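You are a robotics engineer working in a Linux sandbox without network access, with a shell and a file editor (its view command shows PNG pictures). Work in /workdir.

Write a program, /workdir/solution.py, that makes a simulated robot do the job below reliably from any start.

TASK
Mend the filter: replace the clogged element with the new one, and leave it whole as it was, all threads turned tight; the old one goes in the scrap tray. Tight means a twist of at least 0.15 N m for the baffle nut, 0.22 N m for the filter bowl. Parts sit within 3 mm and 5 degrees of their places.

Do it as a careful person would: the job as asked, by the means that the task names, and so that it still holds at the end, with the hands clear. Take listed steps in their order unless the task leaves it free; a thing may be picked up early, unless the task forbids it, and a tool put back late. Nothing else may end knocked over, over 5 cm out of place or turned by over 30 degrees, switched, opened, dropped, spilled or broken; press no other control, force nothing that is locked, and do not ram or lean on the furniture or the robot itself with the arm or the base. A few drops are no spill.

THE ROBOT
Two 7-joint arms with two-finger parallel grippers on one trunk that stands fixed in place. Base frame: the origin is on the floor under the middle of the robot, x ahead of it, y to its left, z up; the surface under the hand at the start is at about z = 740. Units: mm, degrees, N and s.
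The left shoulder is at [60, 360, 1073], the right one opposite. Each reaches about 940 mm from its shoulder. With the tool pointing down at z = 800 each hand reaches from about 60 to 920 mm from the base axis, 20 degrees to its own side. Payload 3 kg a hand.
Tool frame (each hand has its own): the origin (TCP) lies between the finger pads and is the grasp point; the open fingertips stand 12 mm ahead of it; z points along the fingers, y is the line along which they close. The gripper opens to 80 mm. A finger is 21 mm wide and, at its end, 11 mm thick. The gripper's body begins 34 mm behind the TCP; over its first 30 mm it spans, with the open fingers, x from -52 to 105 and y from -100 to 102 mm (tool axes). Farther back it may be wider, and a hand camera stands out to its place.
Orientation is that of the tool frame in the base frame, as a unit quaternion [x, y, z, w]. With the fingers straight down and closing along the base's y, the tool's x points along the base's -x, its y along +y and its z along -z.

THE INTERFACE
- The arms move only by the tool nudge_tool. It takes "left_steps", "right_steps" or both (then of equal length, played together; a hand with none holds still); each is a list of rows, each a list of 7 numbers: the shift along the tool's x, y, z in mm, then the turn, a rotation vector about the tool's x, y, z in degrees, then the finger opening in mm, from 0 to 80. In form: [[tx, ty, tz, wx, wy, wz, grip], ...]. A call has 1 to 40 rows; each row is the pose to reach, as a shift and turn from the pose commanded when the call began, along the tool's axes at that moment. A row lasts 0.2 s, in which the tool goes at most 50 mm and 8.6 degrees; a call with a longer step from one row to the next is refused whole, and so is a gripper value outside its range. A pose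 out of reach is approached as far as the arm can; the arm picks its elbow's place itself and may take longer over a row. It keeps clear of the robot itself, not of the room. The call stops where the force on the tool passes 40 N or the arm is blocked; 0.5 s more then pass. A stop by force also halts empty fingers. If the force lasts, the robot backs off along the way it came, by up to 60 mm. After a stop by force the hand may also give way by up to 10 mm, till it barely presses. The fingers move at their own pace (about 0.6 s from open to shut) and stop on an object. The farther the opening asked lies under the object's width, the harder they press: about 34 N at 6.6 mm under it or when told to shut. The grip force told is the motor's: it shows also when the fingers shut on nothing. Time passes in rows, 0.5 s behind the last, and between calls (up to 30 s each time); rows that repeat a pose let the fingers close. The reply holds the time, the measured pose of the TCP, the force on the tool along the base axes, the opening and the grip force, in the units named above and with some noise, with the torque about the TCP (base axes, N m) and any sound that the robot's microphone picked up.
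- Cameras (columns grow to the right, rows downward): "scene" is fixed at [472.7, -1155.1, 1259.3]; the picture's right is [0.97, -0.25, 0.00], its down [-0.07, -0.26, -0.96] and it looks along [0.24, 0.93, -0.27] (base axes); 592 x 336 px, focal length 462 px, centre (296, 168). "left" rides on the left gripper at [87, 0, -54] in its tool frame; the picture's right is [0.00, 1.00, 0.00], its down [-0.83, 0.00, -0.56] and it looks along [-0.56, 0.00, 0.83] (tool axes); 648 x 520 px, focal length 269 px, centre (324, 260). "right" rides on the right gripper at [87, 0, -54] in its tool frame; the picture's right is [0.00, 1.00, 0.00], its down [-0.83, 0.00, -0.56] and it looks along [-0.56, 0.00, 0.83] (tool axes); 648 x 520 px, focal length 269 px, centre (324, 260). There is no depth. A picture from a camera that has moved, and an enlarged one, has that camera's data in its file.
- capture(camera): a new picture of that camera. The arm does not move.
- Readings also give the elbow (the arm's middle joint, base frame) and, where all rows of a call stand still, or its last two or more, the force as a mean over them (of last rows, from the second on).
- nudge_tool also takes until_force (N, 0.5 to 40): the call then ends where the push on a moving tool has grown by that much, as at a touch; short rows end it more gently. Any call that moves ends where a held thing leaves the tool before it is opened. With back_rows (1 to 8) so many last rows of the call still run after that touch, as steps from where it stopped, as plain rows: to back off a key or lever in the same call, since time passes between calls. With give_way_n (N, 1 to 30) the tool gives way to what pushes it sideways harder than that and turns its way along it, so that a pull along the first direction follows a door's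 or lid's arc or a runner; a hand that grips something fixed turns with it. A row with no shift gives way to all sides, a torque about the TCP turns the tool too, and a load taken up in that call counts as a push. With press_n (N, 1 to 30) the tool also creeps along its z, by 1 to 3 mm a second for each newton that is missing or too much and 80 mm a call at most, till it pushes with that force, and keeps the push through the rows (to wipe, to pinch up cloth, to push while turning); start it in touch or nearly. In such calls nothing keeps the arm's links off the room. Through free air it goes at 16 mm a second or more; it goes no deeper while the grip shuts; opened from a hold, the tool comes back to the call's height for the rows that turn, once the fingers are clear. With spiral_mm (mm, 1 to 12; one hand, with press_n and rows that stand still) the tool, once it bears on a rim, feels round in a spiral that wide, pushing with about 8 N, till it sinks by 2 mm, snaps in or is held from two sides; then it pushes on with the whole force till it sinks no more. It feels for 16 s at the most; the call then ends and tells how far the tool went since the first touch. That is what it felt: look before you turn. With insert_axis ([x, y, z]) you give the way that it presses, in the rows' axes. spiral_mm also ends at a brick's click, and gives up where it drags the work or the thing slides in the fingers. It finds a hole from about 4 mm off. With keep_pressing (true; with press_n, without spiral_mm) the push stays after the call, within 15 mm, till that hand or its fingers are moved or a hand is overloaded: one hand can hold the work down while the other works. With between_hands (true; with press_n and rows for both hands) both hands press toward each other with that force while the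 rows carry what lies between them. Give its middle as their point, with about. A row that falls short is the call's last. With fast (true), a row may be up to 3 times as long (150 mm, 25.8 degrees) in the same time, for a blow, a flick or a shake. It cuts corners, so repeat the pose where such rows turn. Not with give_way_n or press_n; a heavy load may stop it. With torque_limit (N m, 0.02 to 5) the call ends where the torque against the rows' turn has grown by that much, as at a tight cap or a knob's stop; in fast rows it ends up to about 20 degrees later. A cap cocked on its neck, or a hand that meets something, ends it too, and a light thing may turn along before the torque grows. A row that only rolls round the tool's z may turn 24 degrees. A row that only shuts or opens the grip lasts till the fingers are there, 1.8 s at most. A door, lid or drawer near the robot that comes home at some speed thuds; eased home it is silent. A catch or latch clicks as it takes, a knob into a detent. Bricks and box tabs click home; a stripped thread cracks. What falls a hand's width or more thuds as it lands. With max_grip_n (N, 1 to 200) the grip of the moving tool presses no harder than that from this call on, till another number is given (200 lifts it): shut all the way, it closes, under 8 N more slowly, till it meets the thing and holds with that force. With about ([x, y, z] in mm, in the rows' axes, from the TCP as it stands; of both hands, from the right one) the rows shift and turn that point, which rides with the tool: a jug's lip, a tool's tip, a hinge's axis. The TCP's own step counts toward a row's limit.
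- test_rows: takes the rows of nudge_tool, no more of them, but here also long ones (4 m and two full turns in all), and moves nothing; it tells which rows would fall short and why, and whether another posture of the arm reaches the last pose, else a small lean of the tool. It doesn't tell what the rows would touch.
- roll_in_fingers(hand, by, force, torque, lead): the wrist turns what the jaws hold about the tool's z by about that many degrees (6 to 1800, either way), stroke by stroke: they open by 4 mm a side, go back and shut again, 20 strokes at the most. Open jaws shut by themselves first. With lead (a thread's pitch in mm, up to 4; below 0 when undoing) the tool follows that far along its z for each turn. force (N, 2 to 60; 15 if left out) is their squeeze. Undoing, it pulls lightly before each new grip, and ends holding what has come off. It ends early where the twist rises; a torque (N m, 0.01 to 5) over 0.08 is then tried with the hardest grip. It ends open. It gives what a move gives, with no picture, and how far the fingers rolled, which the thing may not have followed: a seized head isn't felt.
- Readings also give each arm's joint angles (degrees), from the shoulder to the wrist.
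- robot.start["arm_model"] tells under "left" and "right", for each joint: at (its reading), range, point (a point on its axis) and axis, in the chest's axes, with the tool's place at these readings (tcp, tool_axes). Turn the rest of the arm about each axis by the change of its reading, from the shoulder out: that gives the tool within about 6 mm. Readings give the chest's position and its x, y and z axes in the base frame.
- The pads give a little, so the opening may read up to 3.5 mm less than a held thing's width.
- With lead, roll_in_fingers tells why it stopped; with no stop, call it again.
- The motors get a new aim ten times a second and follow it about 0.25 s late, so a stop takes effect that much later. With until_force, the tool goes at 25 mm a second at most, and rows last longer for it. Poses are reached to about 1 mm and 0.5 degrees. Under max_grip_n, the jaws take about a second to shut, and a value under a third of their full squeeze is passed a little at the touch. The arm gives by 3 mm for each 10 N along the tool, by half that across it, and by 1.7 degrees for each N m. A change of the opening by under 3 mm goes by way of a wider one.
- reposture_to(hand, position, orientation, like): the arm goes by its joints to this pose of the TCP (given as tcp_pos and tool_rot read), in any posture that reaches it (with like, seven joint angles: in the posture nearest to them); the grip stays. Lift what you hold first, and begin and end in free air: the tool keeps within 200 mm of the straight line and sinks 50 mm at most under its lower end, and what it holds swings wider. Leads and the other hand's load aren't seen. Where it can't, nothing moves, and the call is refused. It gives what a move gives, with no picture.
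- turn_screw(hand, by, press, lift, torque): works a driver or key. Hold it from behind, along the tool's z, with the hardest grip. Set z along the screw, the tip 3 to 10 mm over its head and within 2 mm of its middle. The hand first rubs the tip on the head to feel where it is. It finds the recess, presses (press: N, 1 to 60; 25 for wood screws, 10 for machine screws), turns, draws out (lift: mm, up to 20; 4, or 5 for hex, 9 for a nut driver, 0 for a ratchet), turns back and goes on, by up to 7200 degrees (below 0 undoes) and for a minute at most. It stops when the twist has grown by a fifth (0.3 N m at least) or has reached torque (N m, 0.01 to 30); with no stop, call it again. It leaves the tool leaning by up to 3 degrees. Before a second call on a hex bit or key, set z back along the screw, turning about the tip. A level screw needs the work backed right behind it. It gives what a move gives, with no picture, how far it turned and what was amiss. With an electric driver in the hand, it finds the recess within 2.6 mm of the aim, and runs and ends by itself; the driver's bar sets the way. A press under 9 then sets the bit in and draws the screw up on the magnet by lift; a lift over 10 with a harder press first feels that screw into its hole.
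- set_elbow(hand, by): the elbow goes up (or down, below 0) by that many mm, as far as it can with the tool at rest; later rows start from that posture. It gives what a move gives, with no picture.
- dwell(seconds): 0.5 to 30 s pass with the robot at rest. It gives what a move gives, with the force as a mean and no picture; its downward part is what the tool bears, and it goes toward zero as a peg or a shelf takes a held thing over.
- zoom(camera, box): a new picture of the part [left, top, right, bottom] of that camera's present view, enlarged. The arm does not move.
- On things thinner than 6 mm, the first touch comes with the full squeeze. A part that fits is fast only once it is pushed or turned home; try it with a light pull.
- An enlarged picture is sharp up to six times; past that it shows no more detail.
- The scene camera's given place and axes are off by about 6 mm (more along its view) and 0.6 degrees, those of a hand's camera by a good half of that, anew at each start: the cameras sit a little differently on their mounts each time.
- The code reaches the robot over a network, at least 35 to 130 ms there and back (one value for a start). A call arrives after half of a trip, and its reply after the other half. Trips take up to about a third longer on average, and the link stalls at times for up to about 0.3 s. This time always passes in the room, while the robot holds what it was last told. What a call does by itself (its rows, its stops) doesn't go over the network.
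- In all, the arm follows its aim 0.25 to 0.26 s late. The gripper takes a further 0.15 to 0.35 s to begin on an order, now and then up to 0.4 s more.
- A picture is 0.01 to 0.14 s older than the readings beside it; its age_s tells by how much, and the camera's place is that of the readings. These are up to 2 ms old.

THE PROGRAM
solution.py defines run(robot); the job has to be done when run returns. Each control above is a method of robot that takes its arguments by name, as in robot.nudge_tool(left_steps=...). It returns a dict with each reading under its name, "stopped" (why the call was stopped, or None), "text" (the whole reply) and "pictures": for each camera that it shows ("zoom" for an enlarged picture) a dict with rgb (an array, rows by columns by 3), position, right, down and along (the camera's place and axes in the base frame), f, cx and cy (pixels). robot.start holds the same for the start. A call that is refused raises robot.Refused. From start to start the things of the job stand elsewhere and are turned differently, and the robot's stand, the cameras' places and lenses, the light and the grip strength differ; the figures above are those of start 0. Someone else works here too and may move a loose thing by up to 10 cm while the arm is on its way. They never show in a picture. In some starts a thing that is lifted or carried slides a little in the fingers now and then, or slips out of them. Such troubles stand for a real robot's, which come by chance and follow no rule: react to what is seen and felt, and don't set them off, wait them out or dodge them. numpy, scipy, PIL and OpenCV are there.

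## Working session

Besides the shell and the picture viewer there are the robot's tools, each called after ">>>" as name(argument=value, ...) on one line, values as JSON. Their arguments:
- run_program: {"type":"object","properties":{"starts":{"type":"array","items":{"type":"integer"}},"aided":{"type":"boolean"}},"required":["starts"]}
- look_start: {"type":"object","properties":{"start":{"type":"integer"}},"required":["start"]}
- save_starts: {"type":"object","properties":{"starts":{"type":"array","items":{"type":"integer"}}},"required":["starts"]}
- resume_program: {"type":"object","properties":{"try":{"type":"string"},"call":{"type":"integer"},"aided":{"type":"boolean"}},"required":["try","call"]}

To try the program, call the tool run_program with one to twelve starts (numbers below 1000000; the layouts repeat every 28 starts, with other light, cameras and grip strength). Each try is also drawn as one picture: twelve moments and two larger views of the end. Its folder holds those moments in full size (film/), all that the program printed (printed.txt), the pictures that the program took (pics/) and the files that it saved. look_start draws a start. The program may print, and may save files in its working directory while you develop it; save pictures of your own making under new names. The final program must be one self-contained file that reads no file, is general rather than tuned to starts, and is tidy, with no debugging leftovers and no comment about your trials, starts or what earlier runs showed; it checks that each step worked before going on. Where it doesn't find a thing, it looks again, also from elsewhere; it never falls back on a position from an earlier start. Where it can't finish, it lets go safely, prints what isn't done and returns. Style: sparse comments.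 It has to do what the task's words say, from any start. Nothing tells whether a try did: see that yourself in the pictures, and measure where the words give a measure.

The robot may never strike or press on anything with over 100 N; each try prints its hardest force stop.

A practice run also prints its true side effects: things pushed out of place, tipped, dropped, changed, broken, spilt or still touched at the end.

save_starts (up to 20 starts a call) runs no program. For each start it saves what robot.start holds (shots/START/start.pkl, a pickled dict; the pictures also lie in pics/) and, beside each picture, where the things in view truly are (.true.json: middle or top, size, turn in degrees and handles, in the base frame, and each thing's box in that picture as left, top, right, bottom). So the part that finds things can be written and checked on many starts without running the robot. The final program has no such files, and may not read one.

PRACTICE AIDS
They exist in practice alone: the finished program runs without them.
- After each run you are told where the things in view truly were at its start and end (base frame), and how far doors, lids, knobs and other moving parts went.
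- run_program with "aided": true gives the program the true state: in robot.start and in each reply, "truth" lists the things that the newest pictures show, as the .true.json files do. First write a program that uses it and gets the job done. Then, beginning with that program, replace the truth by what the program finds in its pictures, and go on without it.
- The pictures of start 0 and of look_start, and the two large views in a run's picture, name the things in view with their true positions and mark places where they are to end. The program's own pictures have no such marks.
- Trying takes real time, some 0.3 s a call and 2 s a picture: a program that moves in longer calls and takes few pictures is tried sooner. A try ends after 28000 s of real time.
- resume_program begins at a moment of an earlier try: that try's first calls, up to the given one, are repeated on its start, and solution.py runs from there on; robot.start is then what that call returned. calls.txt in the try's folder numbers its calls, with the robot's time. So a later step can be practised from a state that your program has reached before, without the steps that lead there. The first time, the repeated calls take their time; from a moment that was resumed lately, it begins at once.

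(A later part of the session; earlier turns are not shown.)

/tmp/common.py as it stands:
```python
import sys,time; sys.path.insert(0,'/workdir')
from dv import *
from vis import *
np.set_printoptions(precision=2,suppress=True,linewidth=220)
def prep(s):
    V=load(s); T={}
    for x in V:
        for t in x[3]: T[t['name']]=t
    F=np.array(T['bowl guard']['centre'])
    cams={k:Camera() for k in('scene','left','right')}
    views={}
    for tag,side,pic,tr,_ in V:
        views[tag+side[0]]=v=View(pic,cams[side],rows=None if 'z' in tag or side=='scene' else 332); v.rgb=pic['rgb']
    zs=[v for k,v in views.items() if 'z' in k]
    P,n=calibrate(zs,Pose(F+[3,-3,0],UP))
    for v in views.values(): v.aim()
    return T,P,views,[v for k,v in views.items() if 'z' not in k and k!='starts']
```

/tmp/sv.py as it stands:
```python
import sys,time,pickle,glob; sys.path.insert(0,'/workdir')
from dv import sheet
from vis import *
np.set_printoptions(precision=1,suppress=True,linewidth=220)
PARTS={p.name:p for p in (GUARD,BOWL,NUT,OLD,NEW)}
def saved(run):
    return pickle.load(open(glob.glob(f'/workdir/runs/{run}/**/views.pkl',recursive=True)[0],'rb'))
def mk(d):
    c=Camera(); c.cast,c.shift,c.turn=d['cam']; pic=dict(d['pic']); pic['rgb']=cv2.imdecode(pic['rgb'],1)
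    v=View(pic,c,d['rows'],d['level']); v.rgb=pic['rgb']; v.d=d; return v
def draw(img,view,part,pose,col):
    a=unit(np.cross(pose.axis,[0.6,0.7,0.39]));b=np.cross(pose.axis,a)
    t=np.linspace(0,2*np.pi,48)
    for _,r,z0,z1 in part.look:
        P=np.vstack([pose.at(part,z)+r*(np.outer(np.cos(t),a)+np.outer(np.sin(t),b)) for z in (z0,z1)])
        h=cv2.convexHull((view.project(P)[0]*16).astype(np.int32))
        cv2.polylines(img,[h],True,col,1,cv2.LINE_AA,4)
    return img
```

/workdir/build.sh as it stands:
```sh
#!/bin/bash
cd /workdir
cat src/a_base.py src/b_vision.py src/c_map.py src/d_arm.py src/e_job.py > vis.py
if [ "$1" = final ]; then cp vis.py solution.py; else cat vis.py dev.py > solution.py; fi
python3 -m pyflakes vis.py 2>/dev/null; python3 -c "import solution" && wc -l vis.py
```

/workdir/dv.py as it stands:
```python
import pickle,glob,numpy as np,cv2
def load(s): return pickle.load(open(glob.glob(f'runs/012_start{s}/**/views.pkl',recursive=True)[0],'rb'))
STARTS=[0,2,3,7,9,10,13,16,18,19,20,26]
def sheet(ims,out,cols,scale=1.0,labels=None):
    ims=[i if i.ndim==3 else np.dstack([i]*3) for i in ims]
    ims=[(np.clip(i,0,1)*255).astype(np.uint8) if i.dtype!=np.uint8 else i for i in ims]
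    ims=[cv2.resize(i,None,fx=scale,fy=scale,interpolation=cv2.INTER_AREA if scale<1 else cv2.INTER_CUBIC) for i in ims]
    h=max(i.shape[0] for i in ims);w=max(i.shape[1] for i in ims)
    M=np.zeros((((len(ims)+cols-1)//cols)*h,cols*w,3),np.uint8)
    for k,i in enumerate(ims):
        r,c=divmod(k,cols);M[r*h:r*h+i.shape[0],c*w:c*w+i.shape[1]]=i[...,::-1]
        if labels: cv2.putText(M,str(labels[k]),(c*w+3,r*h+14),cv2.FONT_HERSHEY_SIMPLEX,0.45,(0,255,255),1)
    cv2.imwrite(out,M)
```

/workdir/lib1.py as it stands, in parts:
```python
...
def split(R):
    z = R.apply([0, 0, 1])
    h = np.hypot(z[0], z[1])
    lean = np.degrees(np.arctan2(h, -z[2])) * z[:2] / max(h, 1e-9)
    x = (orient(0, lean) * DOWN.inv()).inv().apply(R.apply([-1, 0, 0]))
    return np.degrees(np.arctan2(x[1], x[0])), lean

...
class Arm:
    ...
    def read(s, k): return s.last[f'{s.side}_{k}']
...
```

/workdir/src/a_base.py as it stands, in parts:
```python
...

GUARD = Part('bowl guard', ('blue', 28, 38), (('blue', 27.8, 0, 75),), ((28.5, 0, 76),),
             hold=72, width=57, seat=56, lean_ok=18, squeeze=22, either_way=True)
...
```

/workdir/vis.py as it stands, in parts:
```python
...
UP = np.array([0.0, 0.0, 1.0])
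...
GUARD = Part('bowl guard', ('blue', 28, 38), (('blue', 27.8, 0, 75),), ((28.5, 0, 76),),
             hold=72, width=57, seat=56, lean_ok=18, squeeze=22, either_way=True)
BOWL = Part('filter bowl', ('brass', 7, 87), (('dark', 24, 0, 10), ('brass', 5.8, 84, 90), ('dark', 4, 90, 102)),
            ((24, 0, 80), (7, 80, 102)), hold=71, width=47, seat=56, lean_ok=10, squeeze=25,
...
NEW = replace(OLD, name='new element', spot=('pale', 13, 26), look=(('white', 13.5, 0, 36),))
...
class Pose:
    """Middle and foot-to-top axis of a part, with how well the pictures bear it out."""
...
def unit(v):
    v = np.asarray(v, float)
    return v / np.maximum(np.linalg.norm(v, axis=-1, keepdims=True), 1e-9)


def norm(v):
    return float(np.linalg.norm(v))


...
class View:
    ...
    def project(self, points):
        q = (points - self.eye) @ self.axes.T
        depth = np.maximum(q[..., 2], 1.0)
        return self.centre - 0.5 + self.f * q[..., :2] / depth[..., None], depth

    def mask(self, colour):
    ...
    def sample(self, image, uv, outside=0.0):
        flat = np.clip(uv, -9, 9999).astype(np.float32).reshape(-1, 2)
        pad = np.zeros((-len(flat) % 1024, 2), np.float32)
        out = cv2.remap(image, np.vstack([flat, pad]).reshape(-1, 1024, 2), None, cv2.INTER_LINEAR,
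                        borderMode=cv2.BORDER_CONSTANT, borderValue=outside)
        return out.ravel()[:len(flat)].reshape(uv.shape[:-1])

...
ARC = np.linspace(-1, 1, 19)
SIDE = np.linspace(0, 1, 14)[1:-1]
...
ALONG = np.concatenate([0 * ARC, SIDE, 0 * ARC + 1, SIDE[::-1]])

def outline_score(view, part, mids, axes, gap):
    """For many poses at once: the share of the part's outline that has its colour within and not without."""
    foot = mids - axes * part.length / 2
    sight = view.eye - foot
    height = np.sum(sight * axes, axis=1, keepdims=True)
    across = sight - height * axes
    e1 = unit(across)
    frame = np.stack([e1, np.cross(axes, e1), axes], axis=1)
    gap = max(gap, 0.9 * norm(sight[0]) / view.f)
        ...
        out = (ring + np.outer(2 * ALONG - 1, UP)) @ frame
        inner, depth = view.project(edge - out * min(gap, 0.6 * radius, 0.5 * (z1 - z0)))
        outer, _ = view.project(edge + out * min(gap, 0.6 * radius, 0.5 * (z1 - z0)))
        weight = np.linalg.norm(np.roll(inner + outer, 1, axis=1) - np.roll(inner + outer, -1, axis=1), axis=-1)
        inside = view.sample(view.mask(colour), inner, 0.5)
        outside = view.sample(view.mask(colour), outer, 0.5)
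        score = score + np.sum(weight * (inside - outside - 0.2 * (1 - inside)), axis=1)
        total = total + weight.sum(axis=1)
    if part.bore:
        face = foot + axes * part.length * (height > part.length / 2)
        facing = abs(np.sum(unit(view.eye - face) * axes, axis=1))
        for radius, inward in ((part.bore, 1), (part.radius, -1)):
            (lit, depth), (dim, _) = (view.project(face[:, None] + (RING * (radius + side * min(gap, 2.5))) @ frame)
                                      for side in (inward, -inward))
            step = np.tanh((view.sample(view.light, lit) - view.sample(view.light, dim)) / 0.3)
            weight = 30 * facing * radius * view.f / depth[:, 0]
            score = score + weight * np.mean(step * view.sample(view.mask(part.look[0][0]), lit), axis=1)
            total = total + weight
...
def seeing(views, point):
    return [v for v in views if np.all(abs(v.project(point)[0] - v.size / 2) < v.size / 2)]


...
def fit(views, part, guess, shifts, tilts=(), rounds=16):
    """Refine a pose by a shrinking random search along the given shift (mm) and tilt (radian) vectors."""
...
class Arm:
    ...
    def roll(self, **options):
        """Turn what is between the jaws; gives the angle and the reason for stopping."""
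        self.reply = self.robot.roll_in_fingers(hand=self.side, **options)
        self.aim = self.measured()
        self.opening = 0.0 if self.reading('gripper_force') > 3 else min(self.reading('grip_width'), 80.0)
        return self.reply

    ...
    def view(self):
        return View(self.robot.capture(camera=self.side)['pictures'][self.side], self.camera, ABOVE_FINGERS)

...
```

View /tmp/o1.png

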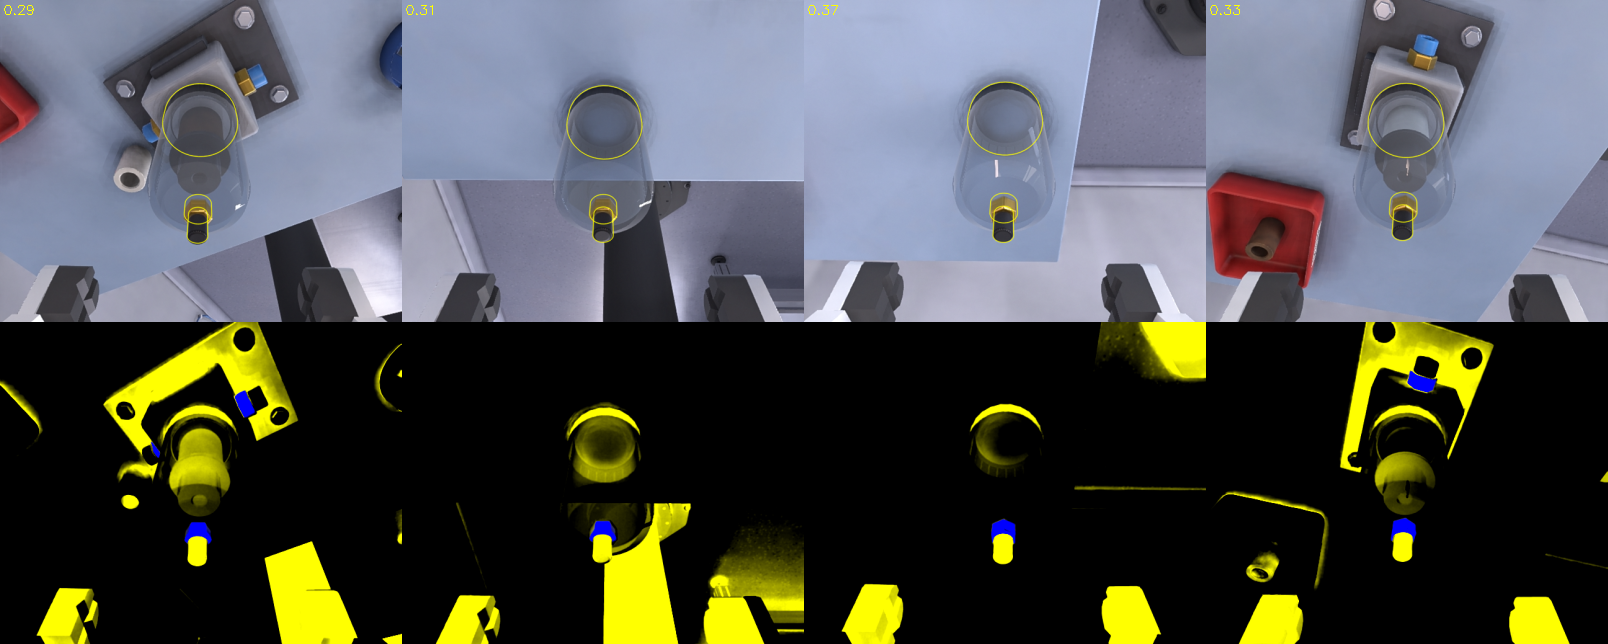

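View /tmp/o2.png

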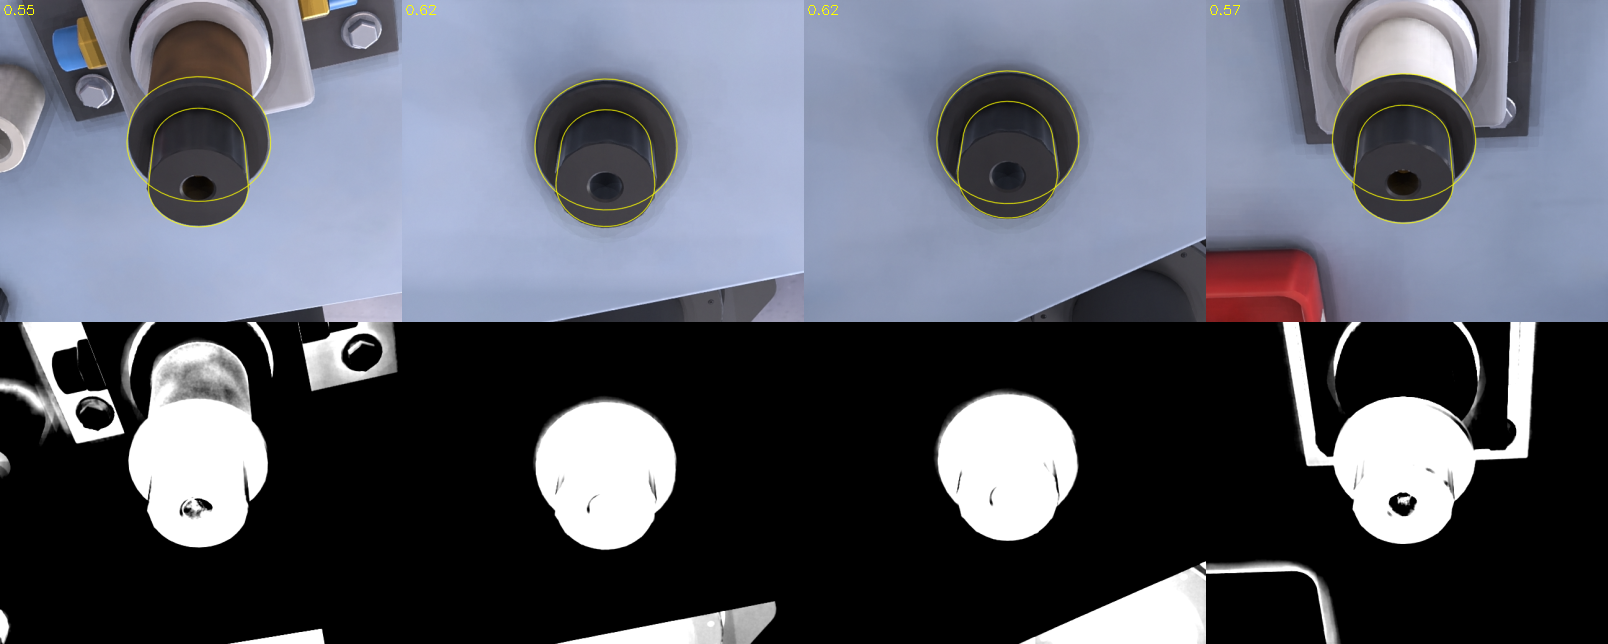

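```bash
cd /workdir && python3 - <<'E'
import re
s=open('src/b_vision.py').read()
old=s[s.index("def outline_score"):s.index("    if part.bore:\n        face")]
new='''def crosses(eye, points, radius, z0, z1, reach):
    """Whether the sight lines through points, in a part's own axes, meet a cylinder within so many of their lengths."""
    ray = points - eye
    ends = np.sort([(z - eye[..., 2]) / np.where(ray[..., 2] == 0, 1e-6, ray[..., 2]) for z in (z0, z1)], axis=0)
    t = np.clip(-eye[..., 0] * ray[..., 0] / (ray[..., 0] ** 2 + ray[..., 1] ** 2 + 1e-6), ends[0], np.minimum(ends[1], reach))
    return (ends[0] < reach) & (np.hypot(eye[..., 0] + t * ray[..., 0], t * ray[..., 1]) < radius)


def outline_score(view, part, mids, axes, gap):
    """For many poses at once: the share of the part's outline that has its colour within and not without."""
    foot = mids - axes * part.length / 2
    sight = view.eye - foot
    height = np.sum(sight * axes, axis=1, keepdims=True)
    across = sight - height * axes
    away = np.linalg.norm(across, axis=1, keepdims=True)
    frame = np.stack([unit(across), np.cross(axes, unit(across)), axes], axis=1)
    eye = np.dstack([away, 0 * away, height])
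    gap = max(gap, 0.9 * norm(sight[0]) / view.f)
    score = total = 0.0
    for piece in part.look:
        colour, radius, z0, z1 = piece
        if colour == 'glass':
            continue
        half = np.arccos(np.clip(radius / np.maximum(away, 1e-6), 0, 1))
        near, far = half * ARC, np.pi - (np.pi - half) * ARC
        angle = np.hstack([np.where(height < z0, far, near), half + 0 * SIDE,
                           np.where(height > z1, far, near)[:, ::-1], -half + 0 * SIDE])
        ring = np.stack([np.cos(angle), np.sin(angle), 0 * angle], axis=-1)
        edge = ring * radius + np.outer(z0 + ALONG * (z1 - z0), UP)
        out = (ring + np.outer(2 * ALONG - 1, UP)) * min(gap, 0.6 * radius, 0.5 * (z1 - z0))
        inner, outer = (view.project(foot[:, None] + (edge + side * out) @ frame)[0] for side in (-1, 1))
        weight = np.linalg.norm(np.roll(inner + outer, 1, axis=1) - np.roll(inner + outer, -1, axis=1), axis=-1)
        for other in part.look:
            if other is not piece:
                weight *= ~crosses(eye, edge + 0.3 * out, *other[1:], 9 if other[0] == colour else 1)
        inside = view.sample(view.mask(colour), inner, 0.5)
        outside = view.sample(view.mask(colour), outer, 0.5)
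        score = score + np.sum(weight * (inside - outside - 0.2 * (1 - inside)), axis=1)
        total = total + weight.sum(axis=1)
'''
s=s.replace(old,new)
open('src/b_vision.py','w').write(s)
s=open('src/a_base.py').read()
s=s.replace("(('dark', 24, 0, 10), ('brass', 5.8, 84, 90), ('dark', 4, 90, 102)),","(('dark', 24, 0, 10), ('glass', 23, 10, 80), ('brass', 5.8, 84, 90), ('dark', 4, 90, 102)),")
open('src/a_base.py','w').write(s)
E
./build.sh
cat > /tmp/dims.py <<'E'
from sv import *
import vis
part=PARTS[sys.argv[1]]
groups=[]
for run in sys.argv[2:]:
  D=[d for d in saved(run) if d['level'] is not None and d['tag'].split(' ',1)[1]==sys.argv[1] and not d['tag'].startswith('hand')]
  for d in D:
    t=d['truth'].get(part.name)
    if t and t['tilt']<3:
        v=mk(d); 
        if seeing([v],np.array(t['centre'],float)): groups.append((v,np.array(t['centre'],float)))
print(len(groups))
def total(p,show=False):
    out=[];e=[]
    for v,c in groups:
        f=fit([v],p,Pose(c,UP),2*np.eye(3)[:2],rounds=9); 
        out.append(outline_score(v,p,f.mid[None],UP[None],0.6)[0]); e.append((f.mid-c)[:2])
        if show: print('  ',v.d['tag'],'%.2f'%f.score,f.mid-c, (v.eye-c))
    return np.mean(out)
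look=[list(l) for l in part.look]
mkp=lambda L: replace(part,look=tuple(tuple(l) for l in L))
best=total(mkp(look),True); print(best)
for step in (1,0.5):
  for it in range(2):
    for i in range(len(look)):
      for j in (1,2,3):
        for sgn in (1,-1):
          while True:
            L=[list(l) for l in look]; L[i][j]+=sgn*step*(0.5 if j==1 else 1)
            s=total(mkp(L))
            if s>best+1e-3: best,look=s,L
            else: break
  print(step,best,look)
total(mkp(look),True)
E
cd /tmp; for p in "filter bowl" "baffle nut"; do python3 dims.py "$p" 014_start1 014_start0; done
```

```text
1102 vis.py
8
   confirm filter bowl 0.52 [1.2 0.3 0. ] [ 77.6 -46.9 130.5]
   confirm filter bowl 0.43 [1.4 1.  0. ] [ 90.8  -0.9 134.7]
   confirm filter bowl 0.64 [ 0.9 -1.2  0. ] [ -0.5 -90.5 129.3]
   confirm filter bowl 0.56 [ 1.9 -1.4  0. ] [ 22.5 -87.7 135.4]
   confirm filter bowl 0.44 [0.1 1.  0. ] [ 86.8 -19.4 133.4]
   confirm filter bowl 0.67 [0.5 0.2 0. ] [ 77.4 -41.2 139.7]
   confirm filter bowl 0.69 [ 1.3 -1.3  0. ] [-20.  -89.  133.3]
   confirm filter bowl 0.57 [1.1 0.1 0. ] [ 26.  -83.8 137.7]
0.4639094222193061
1 0.7073420343274666 [['dark', 24.0, -1, 1], ['glass', 23, 10, 80], ['brass', 5.3, 86, 91], ['dark', 4.0, 93, 101]]
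0.5 0.7221382987357703 [['dark', 23.75, -1, 0.5], ['glass', 23, 10, 80], ['brass', 5.05, 86, 91], ['dark', 4.0, 93, 101]]
   confirm filter bowl 0.70 [0.8 0.5 0. ] [ 77.6 -46.9 130.5]
   confirm filter bowl 0.67 [1.3 1.  0. ] [ 90.8  -0.9 134.7]
   confirm filter bowl 0.83 [ 1.  -1.1  0. ] [ -0.5 -90.5 129.3]
   confirm filter bowl 0.77 [ 1.7 -1.4  0. ] [ 22.5 -87.7 135.4]
   confirm filter bowl 0.64 [0.1 1.1 0. ] [ 86.8 -19.4 133.4]
   confirm filter bowl 0.79 [0.8 0.2 0. ] [ 77.4 -41.2 139.7]
   confirm filter bowl 0.82 [ 1.3 -1.2  0. ] [-20.  -89.  133.3]
   confirm filter bowl 0.69 [1.5 0.  0. ] [ 26.  -83.8 137.7]
8
   confirm baffle nut 0.86 [1.1 0.2 0. ] [ 86.2 -23.5 116.2]
   confirm baffle nut 1.00 [0.6 0.3 0. ] [ 75.1 -21.4 135.1]
   confirm baffle nut 1.00 [ 2.2 -1.   0. ] [ 61.4 -35.9 131.2]
   confirm baffle nut 0.90 [ 1.  -2.2  0. ] [ -5.2 -88.7 123.5]
   confirm baffle nut 0.83 [ 1.5 -0.2  0. ] [ 79.9 -41.5 121.2]
   confirm baffle nut 0.98 [1.6 1.  0. ] [ 70.2 -35.2 137.8]
   confirm baffle nut 0.94 [ 0.9 -0.   0. ] [ 48.7 -73.8 124.7]
   confirm baffle nut 0.82 [-0.1 -0.4  0. ] [-25.6 -84.9 126.9]
0.8748784903994851
1 0.8994024771751498 [['dark', 16.5, -1, 2.5], ['dark', 10.5, 3.5, 19]]
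0.5 0.8994024771751498 [['dark', 16.5, -1, 2.5], ['dark', 10.5, 3.5, 19]]
   confirm baffle nut 0.87 [0.6 0.4 0. ] [ 86.2 -23.5 116.2]
   confirm baffle nut 1.00 [0.2 0.5 0. ] [ 75.1 -21.4 135.1]
   confirm baffle nut 1.00 [ 1.9 -0.7  0. ] [ 61.4 -35.9 131.2]
   confirm baffle nut 0.90 [ 1.  -1.7  0. ] [ -5.2 -88.7 123.5]
   confirm baffle nut 0.86 [0.9 0.3 0. ] [ 79.9 -41.5 121.2]
   confirm baffle nut 0.98 [1.3 1.2 0. ] [ 70.2 -35.2 137.8]
   confirm baffle nut 0.93 [0.7 0.3 0. ] [ 48.7 -73.8 124.7]
   confirm baffle nut 0.82 [-0.  -0.1  0. ] [-25.6 -84.9 126.9]
```

```bash
cd /tmp; for p in "new element" "clogged element" "bowl guard"; do python3 dims.py "$p" 014_start1 014_start0 014_start7; done
```

```text
18
   examine new element 0.86 [-1.2  0.6  0. ] [-80.   39.1 221.6]
   examine new element 0.88 [ 0.5 -1.4  0. ] [-23.7 -87.4 199.5]
   examine new element 0.94 [ 1.9 -0.3  0. ] [ 90.3 -12.5 201.6]
   confirm new element 0.25 [ 1.1 -1.2  0. ] [  -8.5 -133.6  126.4]
   examine new element 0.38 [-0.8 -0.9  0. ] [-88.1 -14.4 199.6]
   examine new element 0.27 [ 1.4 -2.2  0. ] [ -32.  -139.4  200.9]
   examine new element 0.45 [ 3.2 -0.3  0. ] [ 81.1 -63.  201.8]
   examine new element 0.84 [-0.8 -0.8  0. ] [-80.5  33.9 201.5]
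   examine new element 0.89 [ 0.4 -1.9  0. ] [-18.2 -87.5 202.2]
   examine new element 0.93 [1.6 0.1 0. ] [ 90.4  -5.4 201. ]
   confirm new element 0.92 [ 1.7 -0.4  0. ] [ 68.8 -42.5 126.5]
   confirm new element 0.60 [ 1.5 -0.2  0. ] [ 70.1 -42.1 129.7]
   confirm new element 0.96 [1.2 0.2 0. ] [  0.8   2.8 156.2]
   confirm new element 0.87 [2.1 0.  0. ] [ 49.6 -75.9 123.5]
   confirm new element 0.54 [ 0.3 -1.3  0. ] [ 47.5 -80.  126.6]
   examine new element 0.79 [-2.4 -0.   0. ] [-110.2   50.2  190.1]
   examine new element 0.84 [-0.5 -1.7  0. ] [-101.7  -79.9  186.1]
   examine new element 0.96 [ 0.8 -0.2  0. ] [ 21.  -48.8 221.8]
0.718656214180777
1 0.7336968944624966 [['white', 13.5, 2, 36]]
0.5 0.7336968944624966 [['white', 13.5, 2, 36]]
   examine new element 0.86 [-1.2  0.6  0. ] [-80.   39.1 221.6]
   examine new element 0.89 [ 0.5 -1.6  0. ] [-23.7 -87.4 199.5]
   examine new element 0.93 [ 2.  -0.3  0. ] [ 90.3 -12.5 201.6]
   confirm new element 0.25 [ 1.  -3.4  0. ] [  -8.5 -133.6  126.4]
   examine new element 0.40 [-1.1 -1.   0. ] [-88.1 -14.4 199.6]
   examine new element 0.30 [ 1.3 -2.8  0. ] [ -32.  -139.4  200.9]
   examine new element 0.45 [ 3.4 -0.4  0. ] [ 81.1 -63.  201.8]
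   examine new element 0.84 [-0.9 -0.8  0. ] [-80.5  33.9 201.5]
   examine new element 0.90 [ 0.4 -2.   0. ] [-18.2 -87.5 202.2]
   examine new element 0.93 [1.8 0.2 0. ] [ 90.4  -5.4 201. ]
   confirm new element 0.91 [ 1.9 -0.4  0. ] [ 68.8 -42.5 126.5]
   confirm new element 0.61 [ 1.5 -0.3  0. ] [ 70.1 -42.1 129.7]
   confirm new element 0.96 [1.2 0.2 0. ] [  0.8   2.8 156.2]
   confirm new element 0.89 [ 2.5 -0.4  0. ] [ 49.6 -75.9 123.5]
   confirm new element 0.55 [ 0.3 -1.3  0. ] [ 47.5 -80.  126.6]
   examine new element 0.87 [-2.9  0.3  0. ] [-110.2   50.2  190.1]
   examine new element 0.88 [-0.8 -2.   0. ] [-101.7  -79.9  186.1]
   examine new element 0.96 [ 0.8 -0.3  0. ] [ 21.  -48.8 221.8]
4
   confirm clogged element 0.48 [ 2.1 -0.9  0. ] [-119.2    0.5   86.7]
   confirm clogged element 0.57 [ 1.6 -0.7  0. ] [-119.2    0.9   93. ]
   confirm clogged element 0.44 [0.1 1.  0. ] [-113.6   29.6   86.3]
   confirm clogged element 0.65 [-0.4  1.1  0. ] [-105.1   31.    97.5]
0.536024976784602
1 0.5422671066839437 [['brown', 13.0, -1, 36]]
0.5 0.5496413809176318 [['brown', 13.25, -0.5, 36]]
   confirm clogged element 0.49 [ 2.3 -1.1  0. ] [-119.2    0.5   86.7]
   confirm clogged element 0.59 [ 1.2 -0.7  0. ] [-119.2    0.9   93. ]
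   confirm clogged element 0.44 [0.2 0.9 0. ] [-113.6   29.6   86.3]
   confirm clogged element 0.64 [-0.3  1.1  0. ] [-105.1   31.    97.5]
8
   confirm bowl guard 0.65 [-0.4 -0.4  0. ] [ 85.9 -25.1 142.5]
   confirm bowl guard 0.81 [0.5 1.  0. ] [ 77.5 -45.2 149.7]
   confirm bowl guard 0.87 [-0.3 -2.3  0. ] [ 21.1 -87.2 141.7]
   confirm bowl guard 0.73 [ 0.7 -0.6  0. ] [ 46.9 -76.3 148.3]
   confirm bowl guard 0.58 [0.3 1.4 0. ] [ 87.5 -19.5 148.3]
   confirm bowl guard 0.81 [-0.6  1.   0. ] [ 86.9 -20.7 156.3]
   confirm bowl guard 0.80 [0.6 0.7 0. ] [ 26.  -85.9 148.6]
   confirm bowl guard 0.66 [0.8 1.1 0. ] [ 31.3 -82.6 154.8]
0.6784924616062875
1 0.7159278536181299 [['blue', 27.3, -2, 76]]
0.5 0.7301631350416189 [['blue', 27.3, 0.0, 76]]
   confirm bowl guard 0.67 [ 0.3 -0.5  0. ] [ 85.9 -25.1 142.5]
   confirm bowl guard 0.86 [0.9 0.5 0. ] [ 77.5 -45.2 149.7]
   confirm bowl guard 0.91 [-0.3 -2.9  0. ] [ 21.1 -87.2 141.7]
   confirm bowl guard 0.73 [ 1.2 -1.3  0. ] [ 46.9 -76.3 148.3]
   confirm bowl guard 0.62 [0.7 1.1 0. ] [ 87.5 -19.5 148.3]
   confirm bowl guard 0.85 [-0.   0.7  0. ] [ 86.9 -20.7 156.3]
   confirm bowl guard 0.83 [ 0.7 -0.1  0. ] [ 26.  -85.9 148.6]
   confirm bowl guard 0.64 [0.9 0.5 0. ] [ 31.3 -82.6 154.8]
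```

```bash
cd /workdir && cat > /tmp/t10.py <<'E'
from common import *
import vis
for look in [(27.8,0,75),(27.3,0,76),(27.5,0,76),(27.8,0,76),(27.5,-1,75)]:
    vis.GUARD=replace(GUARD,look=(('blue',*look),))
    S=[];Z=[];PP=[]
    for s in STARTS:
        T,P,views,wide=prep(s)
        cams={id(v.camera):v.camera for k,v in views.items() if 'z' in k}.values()
        S+=[np.r_[c.shift,np.degrees(c.turn)] for c in cams]
        t=T['new element']; PP.append(P-T['bowl guard']['centre'])
        if t['tilt']<3:
            f=fit(wide,NEW,Pose(np.array(t['centre'],float),UP),2*np.eye(3)); Z.append(np.r_[f.mid-t['centre'],f.score])
    print(look,'\n mean',np.mean(S,0),'std',np.std(S,0),'\n elem',np.mean(Z,0),np.std(Z,0),'guard',np.mean(PP,0),np.std(PP,0))
E
PYTHONPATH=/tmp python3 /tmp/t10.py
```

```text
Traceback (most recent call last):
  File "/tmp/t10.py", line 1, in <module>
    from common import *
  File "/tmp/common.py", line 2, in <module>
    from dv import *
  File "/workdir/dv.py", line 1, in <module>
    import pickle,glob,numpy as np,cv2
ModuleNotFoundError: No module named 'cv2'
```

```bash
cd /workdir && python3 /tmp/t10.py
```

```text
(27.8, 0, 75) 
 mean [ 0.14  0.11  0.23 -0.   -0.04 -0.05] std [1.81 1.69 2.77 0.13 0.22 0.23] 
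 elem [-0.26 -0.22 -0.14  0.76] [0.64 0.52 0.91 0.09] guard [-0.04  0.28  0.01] [0.41 0.53 0.09]
(27.3, 0, 76) 
 mean [ 0.06  0.43  0.85  0.01  0.   -0.09] std [1.77 1.68 2.75 0.13 0.17 0.23] 
 elem [-0.22  0.28  0.2   0.77] [0.89 0.62 0.68 0.08] guard [-0.05  0.3   0.03] [0.42 0.53 0.09]
(27.5, 0, 76) 
 mean [ 0.15  0.39  0.38  0.   -0.03 -0.09] std [1.79 1.68 2.78 0.13 0.19 0.23] 
 elem [-0.24  0.01  0.28  0.77] [0.74 0.52 0.63 0.08] guard [-0.04  0.29  0.01] [0.42 0.53 0.09]
(27.8, 0, 76) 
 mean [ 0.27  0.34 -0.35 -0.   -0.08 -0.09] std [1.85 1.68 2.88 0.14 0.24 0.23] 
 elem [-0.27 -0.4   0.14  0.76] [0.54 0.54 1.   0.09] guard [-0.04  0.28 -0.03] [0.41 0.53 0.09]
(27.5, -1, 75) 
 mean [ 0.14 -0.04  1.07  0.03 -0.03 -0.09] std [1.79 1.68 2.78 0.13 0.2  0.23] 
 elem [-0.28 -0.04 -0.69  0.77] [0.74 0.49 0.63 0.09] guard [-0.05  0.28  0.05] [0.42 0.53 0.09]
```

```bash
cd /workdir && python3 - <<'E'
s=open('src/b_vision.py').read()
s=s.replace("""            if other is not piece:
                weight *= ~crosses(eye, edge + 0.3 * out, *other[1:], 9 if other[0] == colour else 1)
""","""            if other is not piece:
                points, reach = (edge + 0.5 * out, 9) if other[0] == colour else (edge - out, 1)
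                weight *= ~crosses(eye, points, *other[1:], reach)
""")
open('src/b_vision.py','w').write(s)
s=open('src/a_base.py').read()
s=s.replace("('glass', 23, 10, 80), ('brass', 5.8, 84, 90), ('dark', 4, 90, 102)),","('glass', 23.5, 10, 80), ('brass', 5.3, 86, 91), ('dark', 4, 91, 101)),")
s=s.replace("(('blue', 27.8, 0, 75),)","(('blue', 27.6, 0, 75.5),)")
open('src/a_base.py','w').write(s)
E
./build.sh; cd /tmp; for p in "filter bowl" ; do python3 dims.py "$p" 014_start1 014_start0; done
```

```text
1103 vis.py
8
   confirm filter bowl 0.79 [0.9 0.5 0. ] [ 77.6 -46.9 130.5]
   confirm filter bowl 0.73 [1.3 1.1 0. ] [ 90.8  -0.9 134.7]
   confirm filter bowl 0.95 [ 1.  -1.1  0. ] [ -0.5 -90.5 129.3]
   confirm filter bowl 0.91 [ 1.7 -1.4  0. ] [ 22.5 -87.7 135.4]
   confirm filter bowl 0.79 [-0.   1.1  0. ] [ 86.8 -19.4 133.4]
   confirm filter bowl 0.93 [0.7 0.3 0. ] [ 77.4 -41.2 139.7]
   confirm filter bowl 0.96 [ 1.4 -1.   0. ] [-20.  -89.  133.3]
   confirm filter bowl 0.85 [1.4 0.3 0. ] [ 26.  -83.8 137.7]
0.7233579499425166
1 0.9124390898584693 [['dark', 24, -2, 10], ['glass', 28.0, 10, 80], ['brass', 5.3, 85, 90], ['dark', 4, 91, 100]]
0.5 0.9255819138337835 [['dark', 24, -2, 10], ['glass', 28.0, 10, 80], ['brass', 5.05, 84.5, 90], ['dark', 4, 91, 100]]
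   confirm filter bowl 0.98 [-0.9  1.7  0. ] [ 77.6 -46.9 130.5]
   confirm filter bowl 0.83 [-0.2  1.2  0. ] [ 90.8  -0.9 134.7]
   confirm filter bowl 1.00 [1.1 0.4 0. ] [ -0.5 -90.5 129.3]
   confirm filter bowl 0.99 [ 1.5 -0.   0. ] [ 22.5 -87.7 135.4]
   confirm filter bowl 0.97 [-1.2  1.4  0. ] [ 86.8 -19.4 133.4]
   confirm filter bowl 0.97 [0.5 0.5 0. ] [ 77.4 -41.2 139.7]
   confirm filter bowl 0.99 [ 1.5 -0.5  0. ] [-20.  -89.  133.3]
   confirm filter bowl 0.97 [1.4 0.5 0. ] [ 26.  -83.8 137.7]
```

```bash
cd /workdir && sed -i "s/(('dark', 24, 0, 10), ('glass', 23.5, 10, 80), ('brass', 5.3, 86, 91), ('dark', 4, 91, 101)),/(('dark', 24, 0, 10), ('glass', 24, 10, 80), ('brass', 5.2, 85.5, 90.5), ('dark', 4, 91, 101)),/" src/a_base.py && ./build.sh && cat > /tmp/t11.py <<'E'
from sv import *
ims=[];lab=[]
for run in sys.argv[1:]:
  for d in saved(run):
    if not d['tag'].startswith('hand') or (d['level'] is None): continue
    part=PARTS[d['tag'].split(' ',1)[1]]
    v=mk(d); t=d['truth'][part.name]
    side=[s for s,a in d['arms'].items() if a[3]][0]; p,R,w,(gm,ga)=d['arms'][side]
    pose=Pose(p+R@gm,R@ga)
    f=fit([v],part,pose,[3*R[:,0],3*R[:,2],R[:,1]],[0.05*np.cross(R[:,1],pose.axis)])
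    print(run,part.name,pose.mid,f.mid,'t%.1f s%.2f'%(f.tilt,f.score),t['centre'],t['tilt'])
    ims.append(draw(draw(v.rgb.copy(),v,part,pose,(255,0,0)),v,part,f,(255,255,0))); lab.append('%.2f'%f.score)
sheet(ims,'/tmp/o.png',4,0.6,lab)
E
cd /tmp; python3 t11.py 014_start1 014_start0
```

```text
1103 vis.py
014_start1 new element [729.8 -90.2 893.3] [731.  -89.5 894.1] t0.3 s0.46 [730.0, -91.0, 894.0] 0
014_start1 baffle nut [730.7 -90.6 885. ] [728.8 -88.5 884.3] t1.0 s0.60 [729.0, -89.0, 885.0] 0
014_start1 filter bowl [729.5 -89.9 931.5] [730.7 -90.3 929.4] t0.6 s0.68 [729.0, -90.0, 930.0] 0
014_start1 bowl guard [730.  -90.6 956.8] [729.5 -89.  955.2] t1.3 s0.85 [729.0, -89.0, 957.0] 1
014_start0 new element [730.1 -89.6 894. ] [727.9 -82.3 888.8] t2.1 s0.37 [729.0, -88.0, 895.0] 0
014_start0 baffle nut [728.7 -89.5 885.8] [727.7 -86.2 884.5] t3.9 s0.60 [728.0, -89.0, 885.0] 0
014_start0 filter bowl [729.8 -89.5 932.2] [730.4 -87.3 928.2] t1.5 s0.67 [729.0, -89.0, 932.0] 0
014_start0 bowl guard [730. -90. 956.] [730.7 -88.7 953.6] t0.1 s0.70 [730.0, -90.0, 955.0] 0
```

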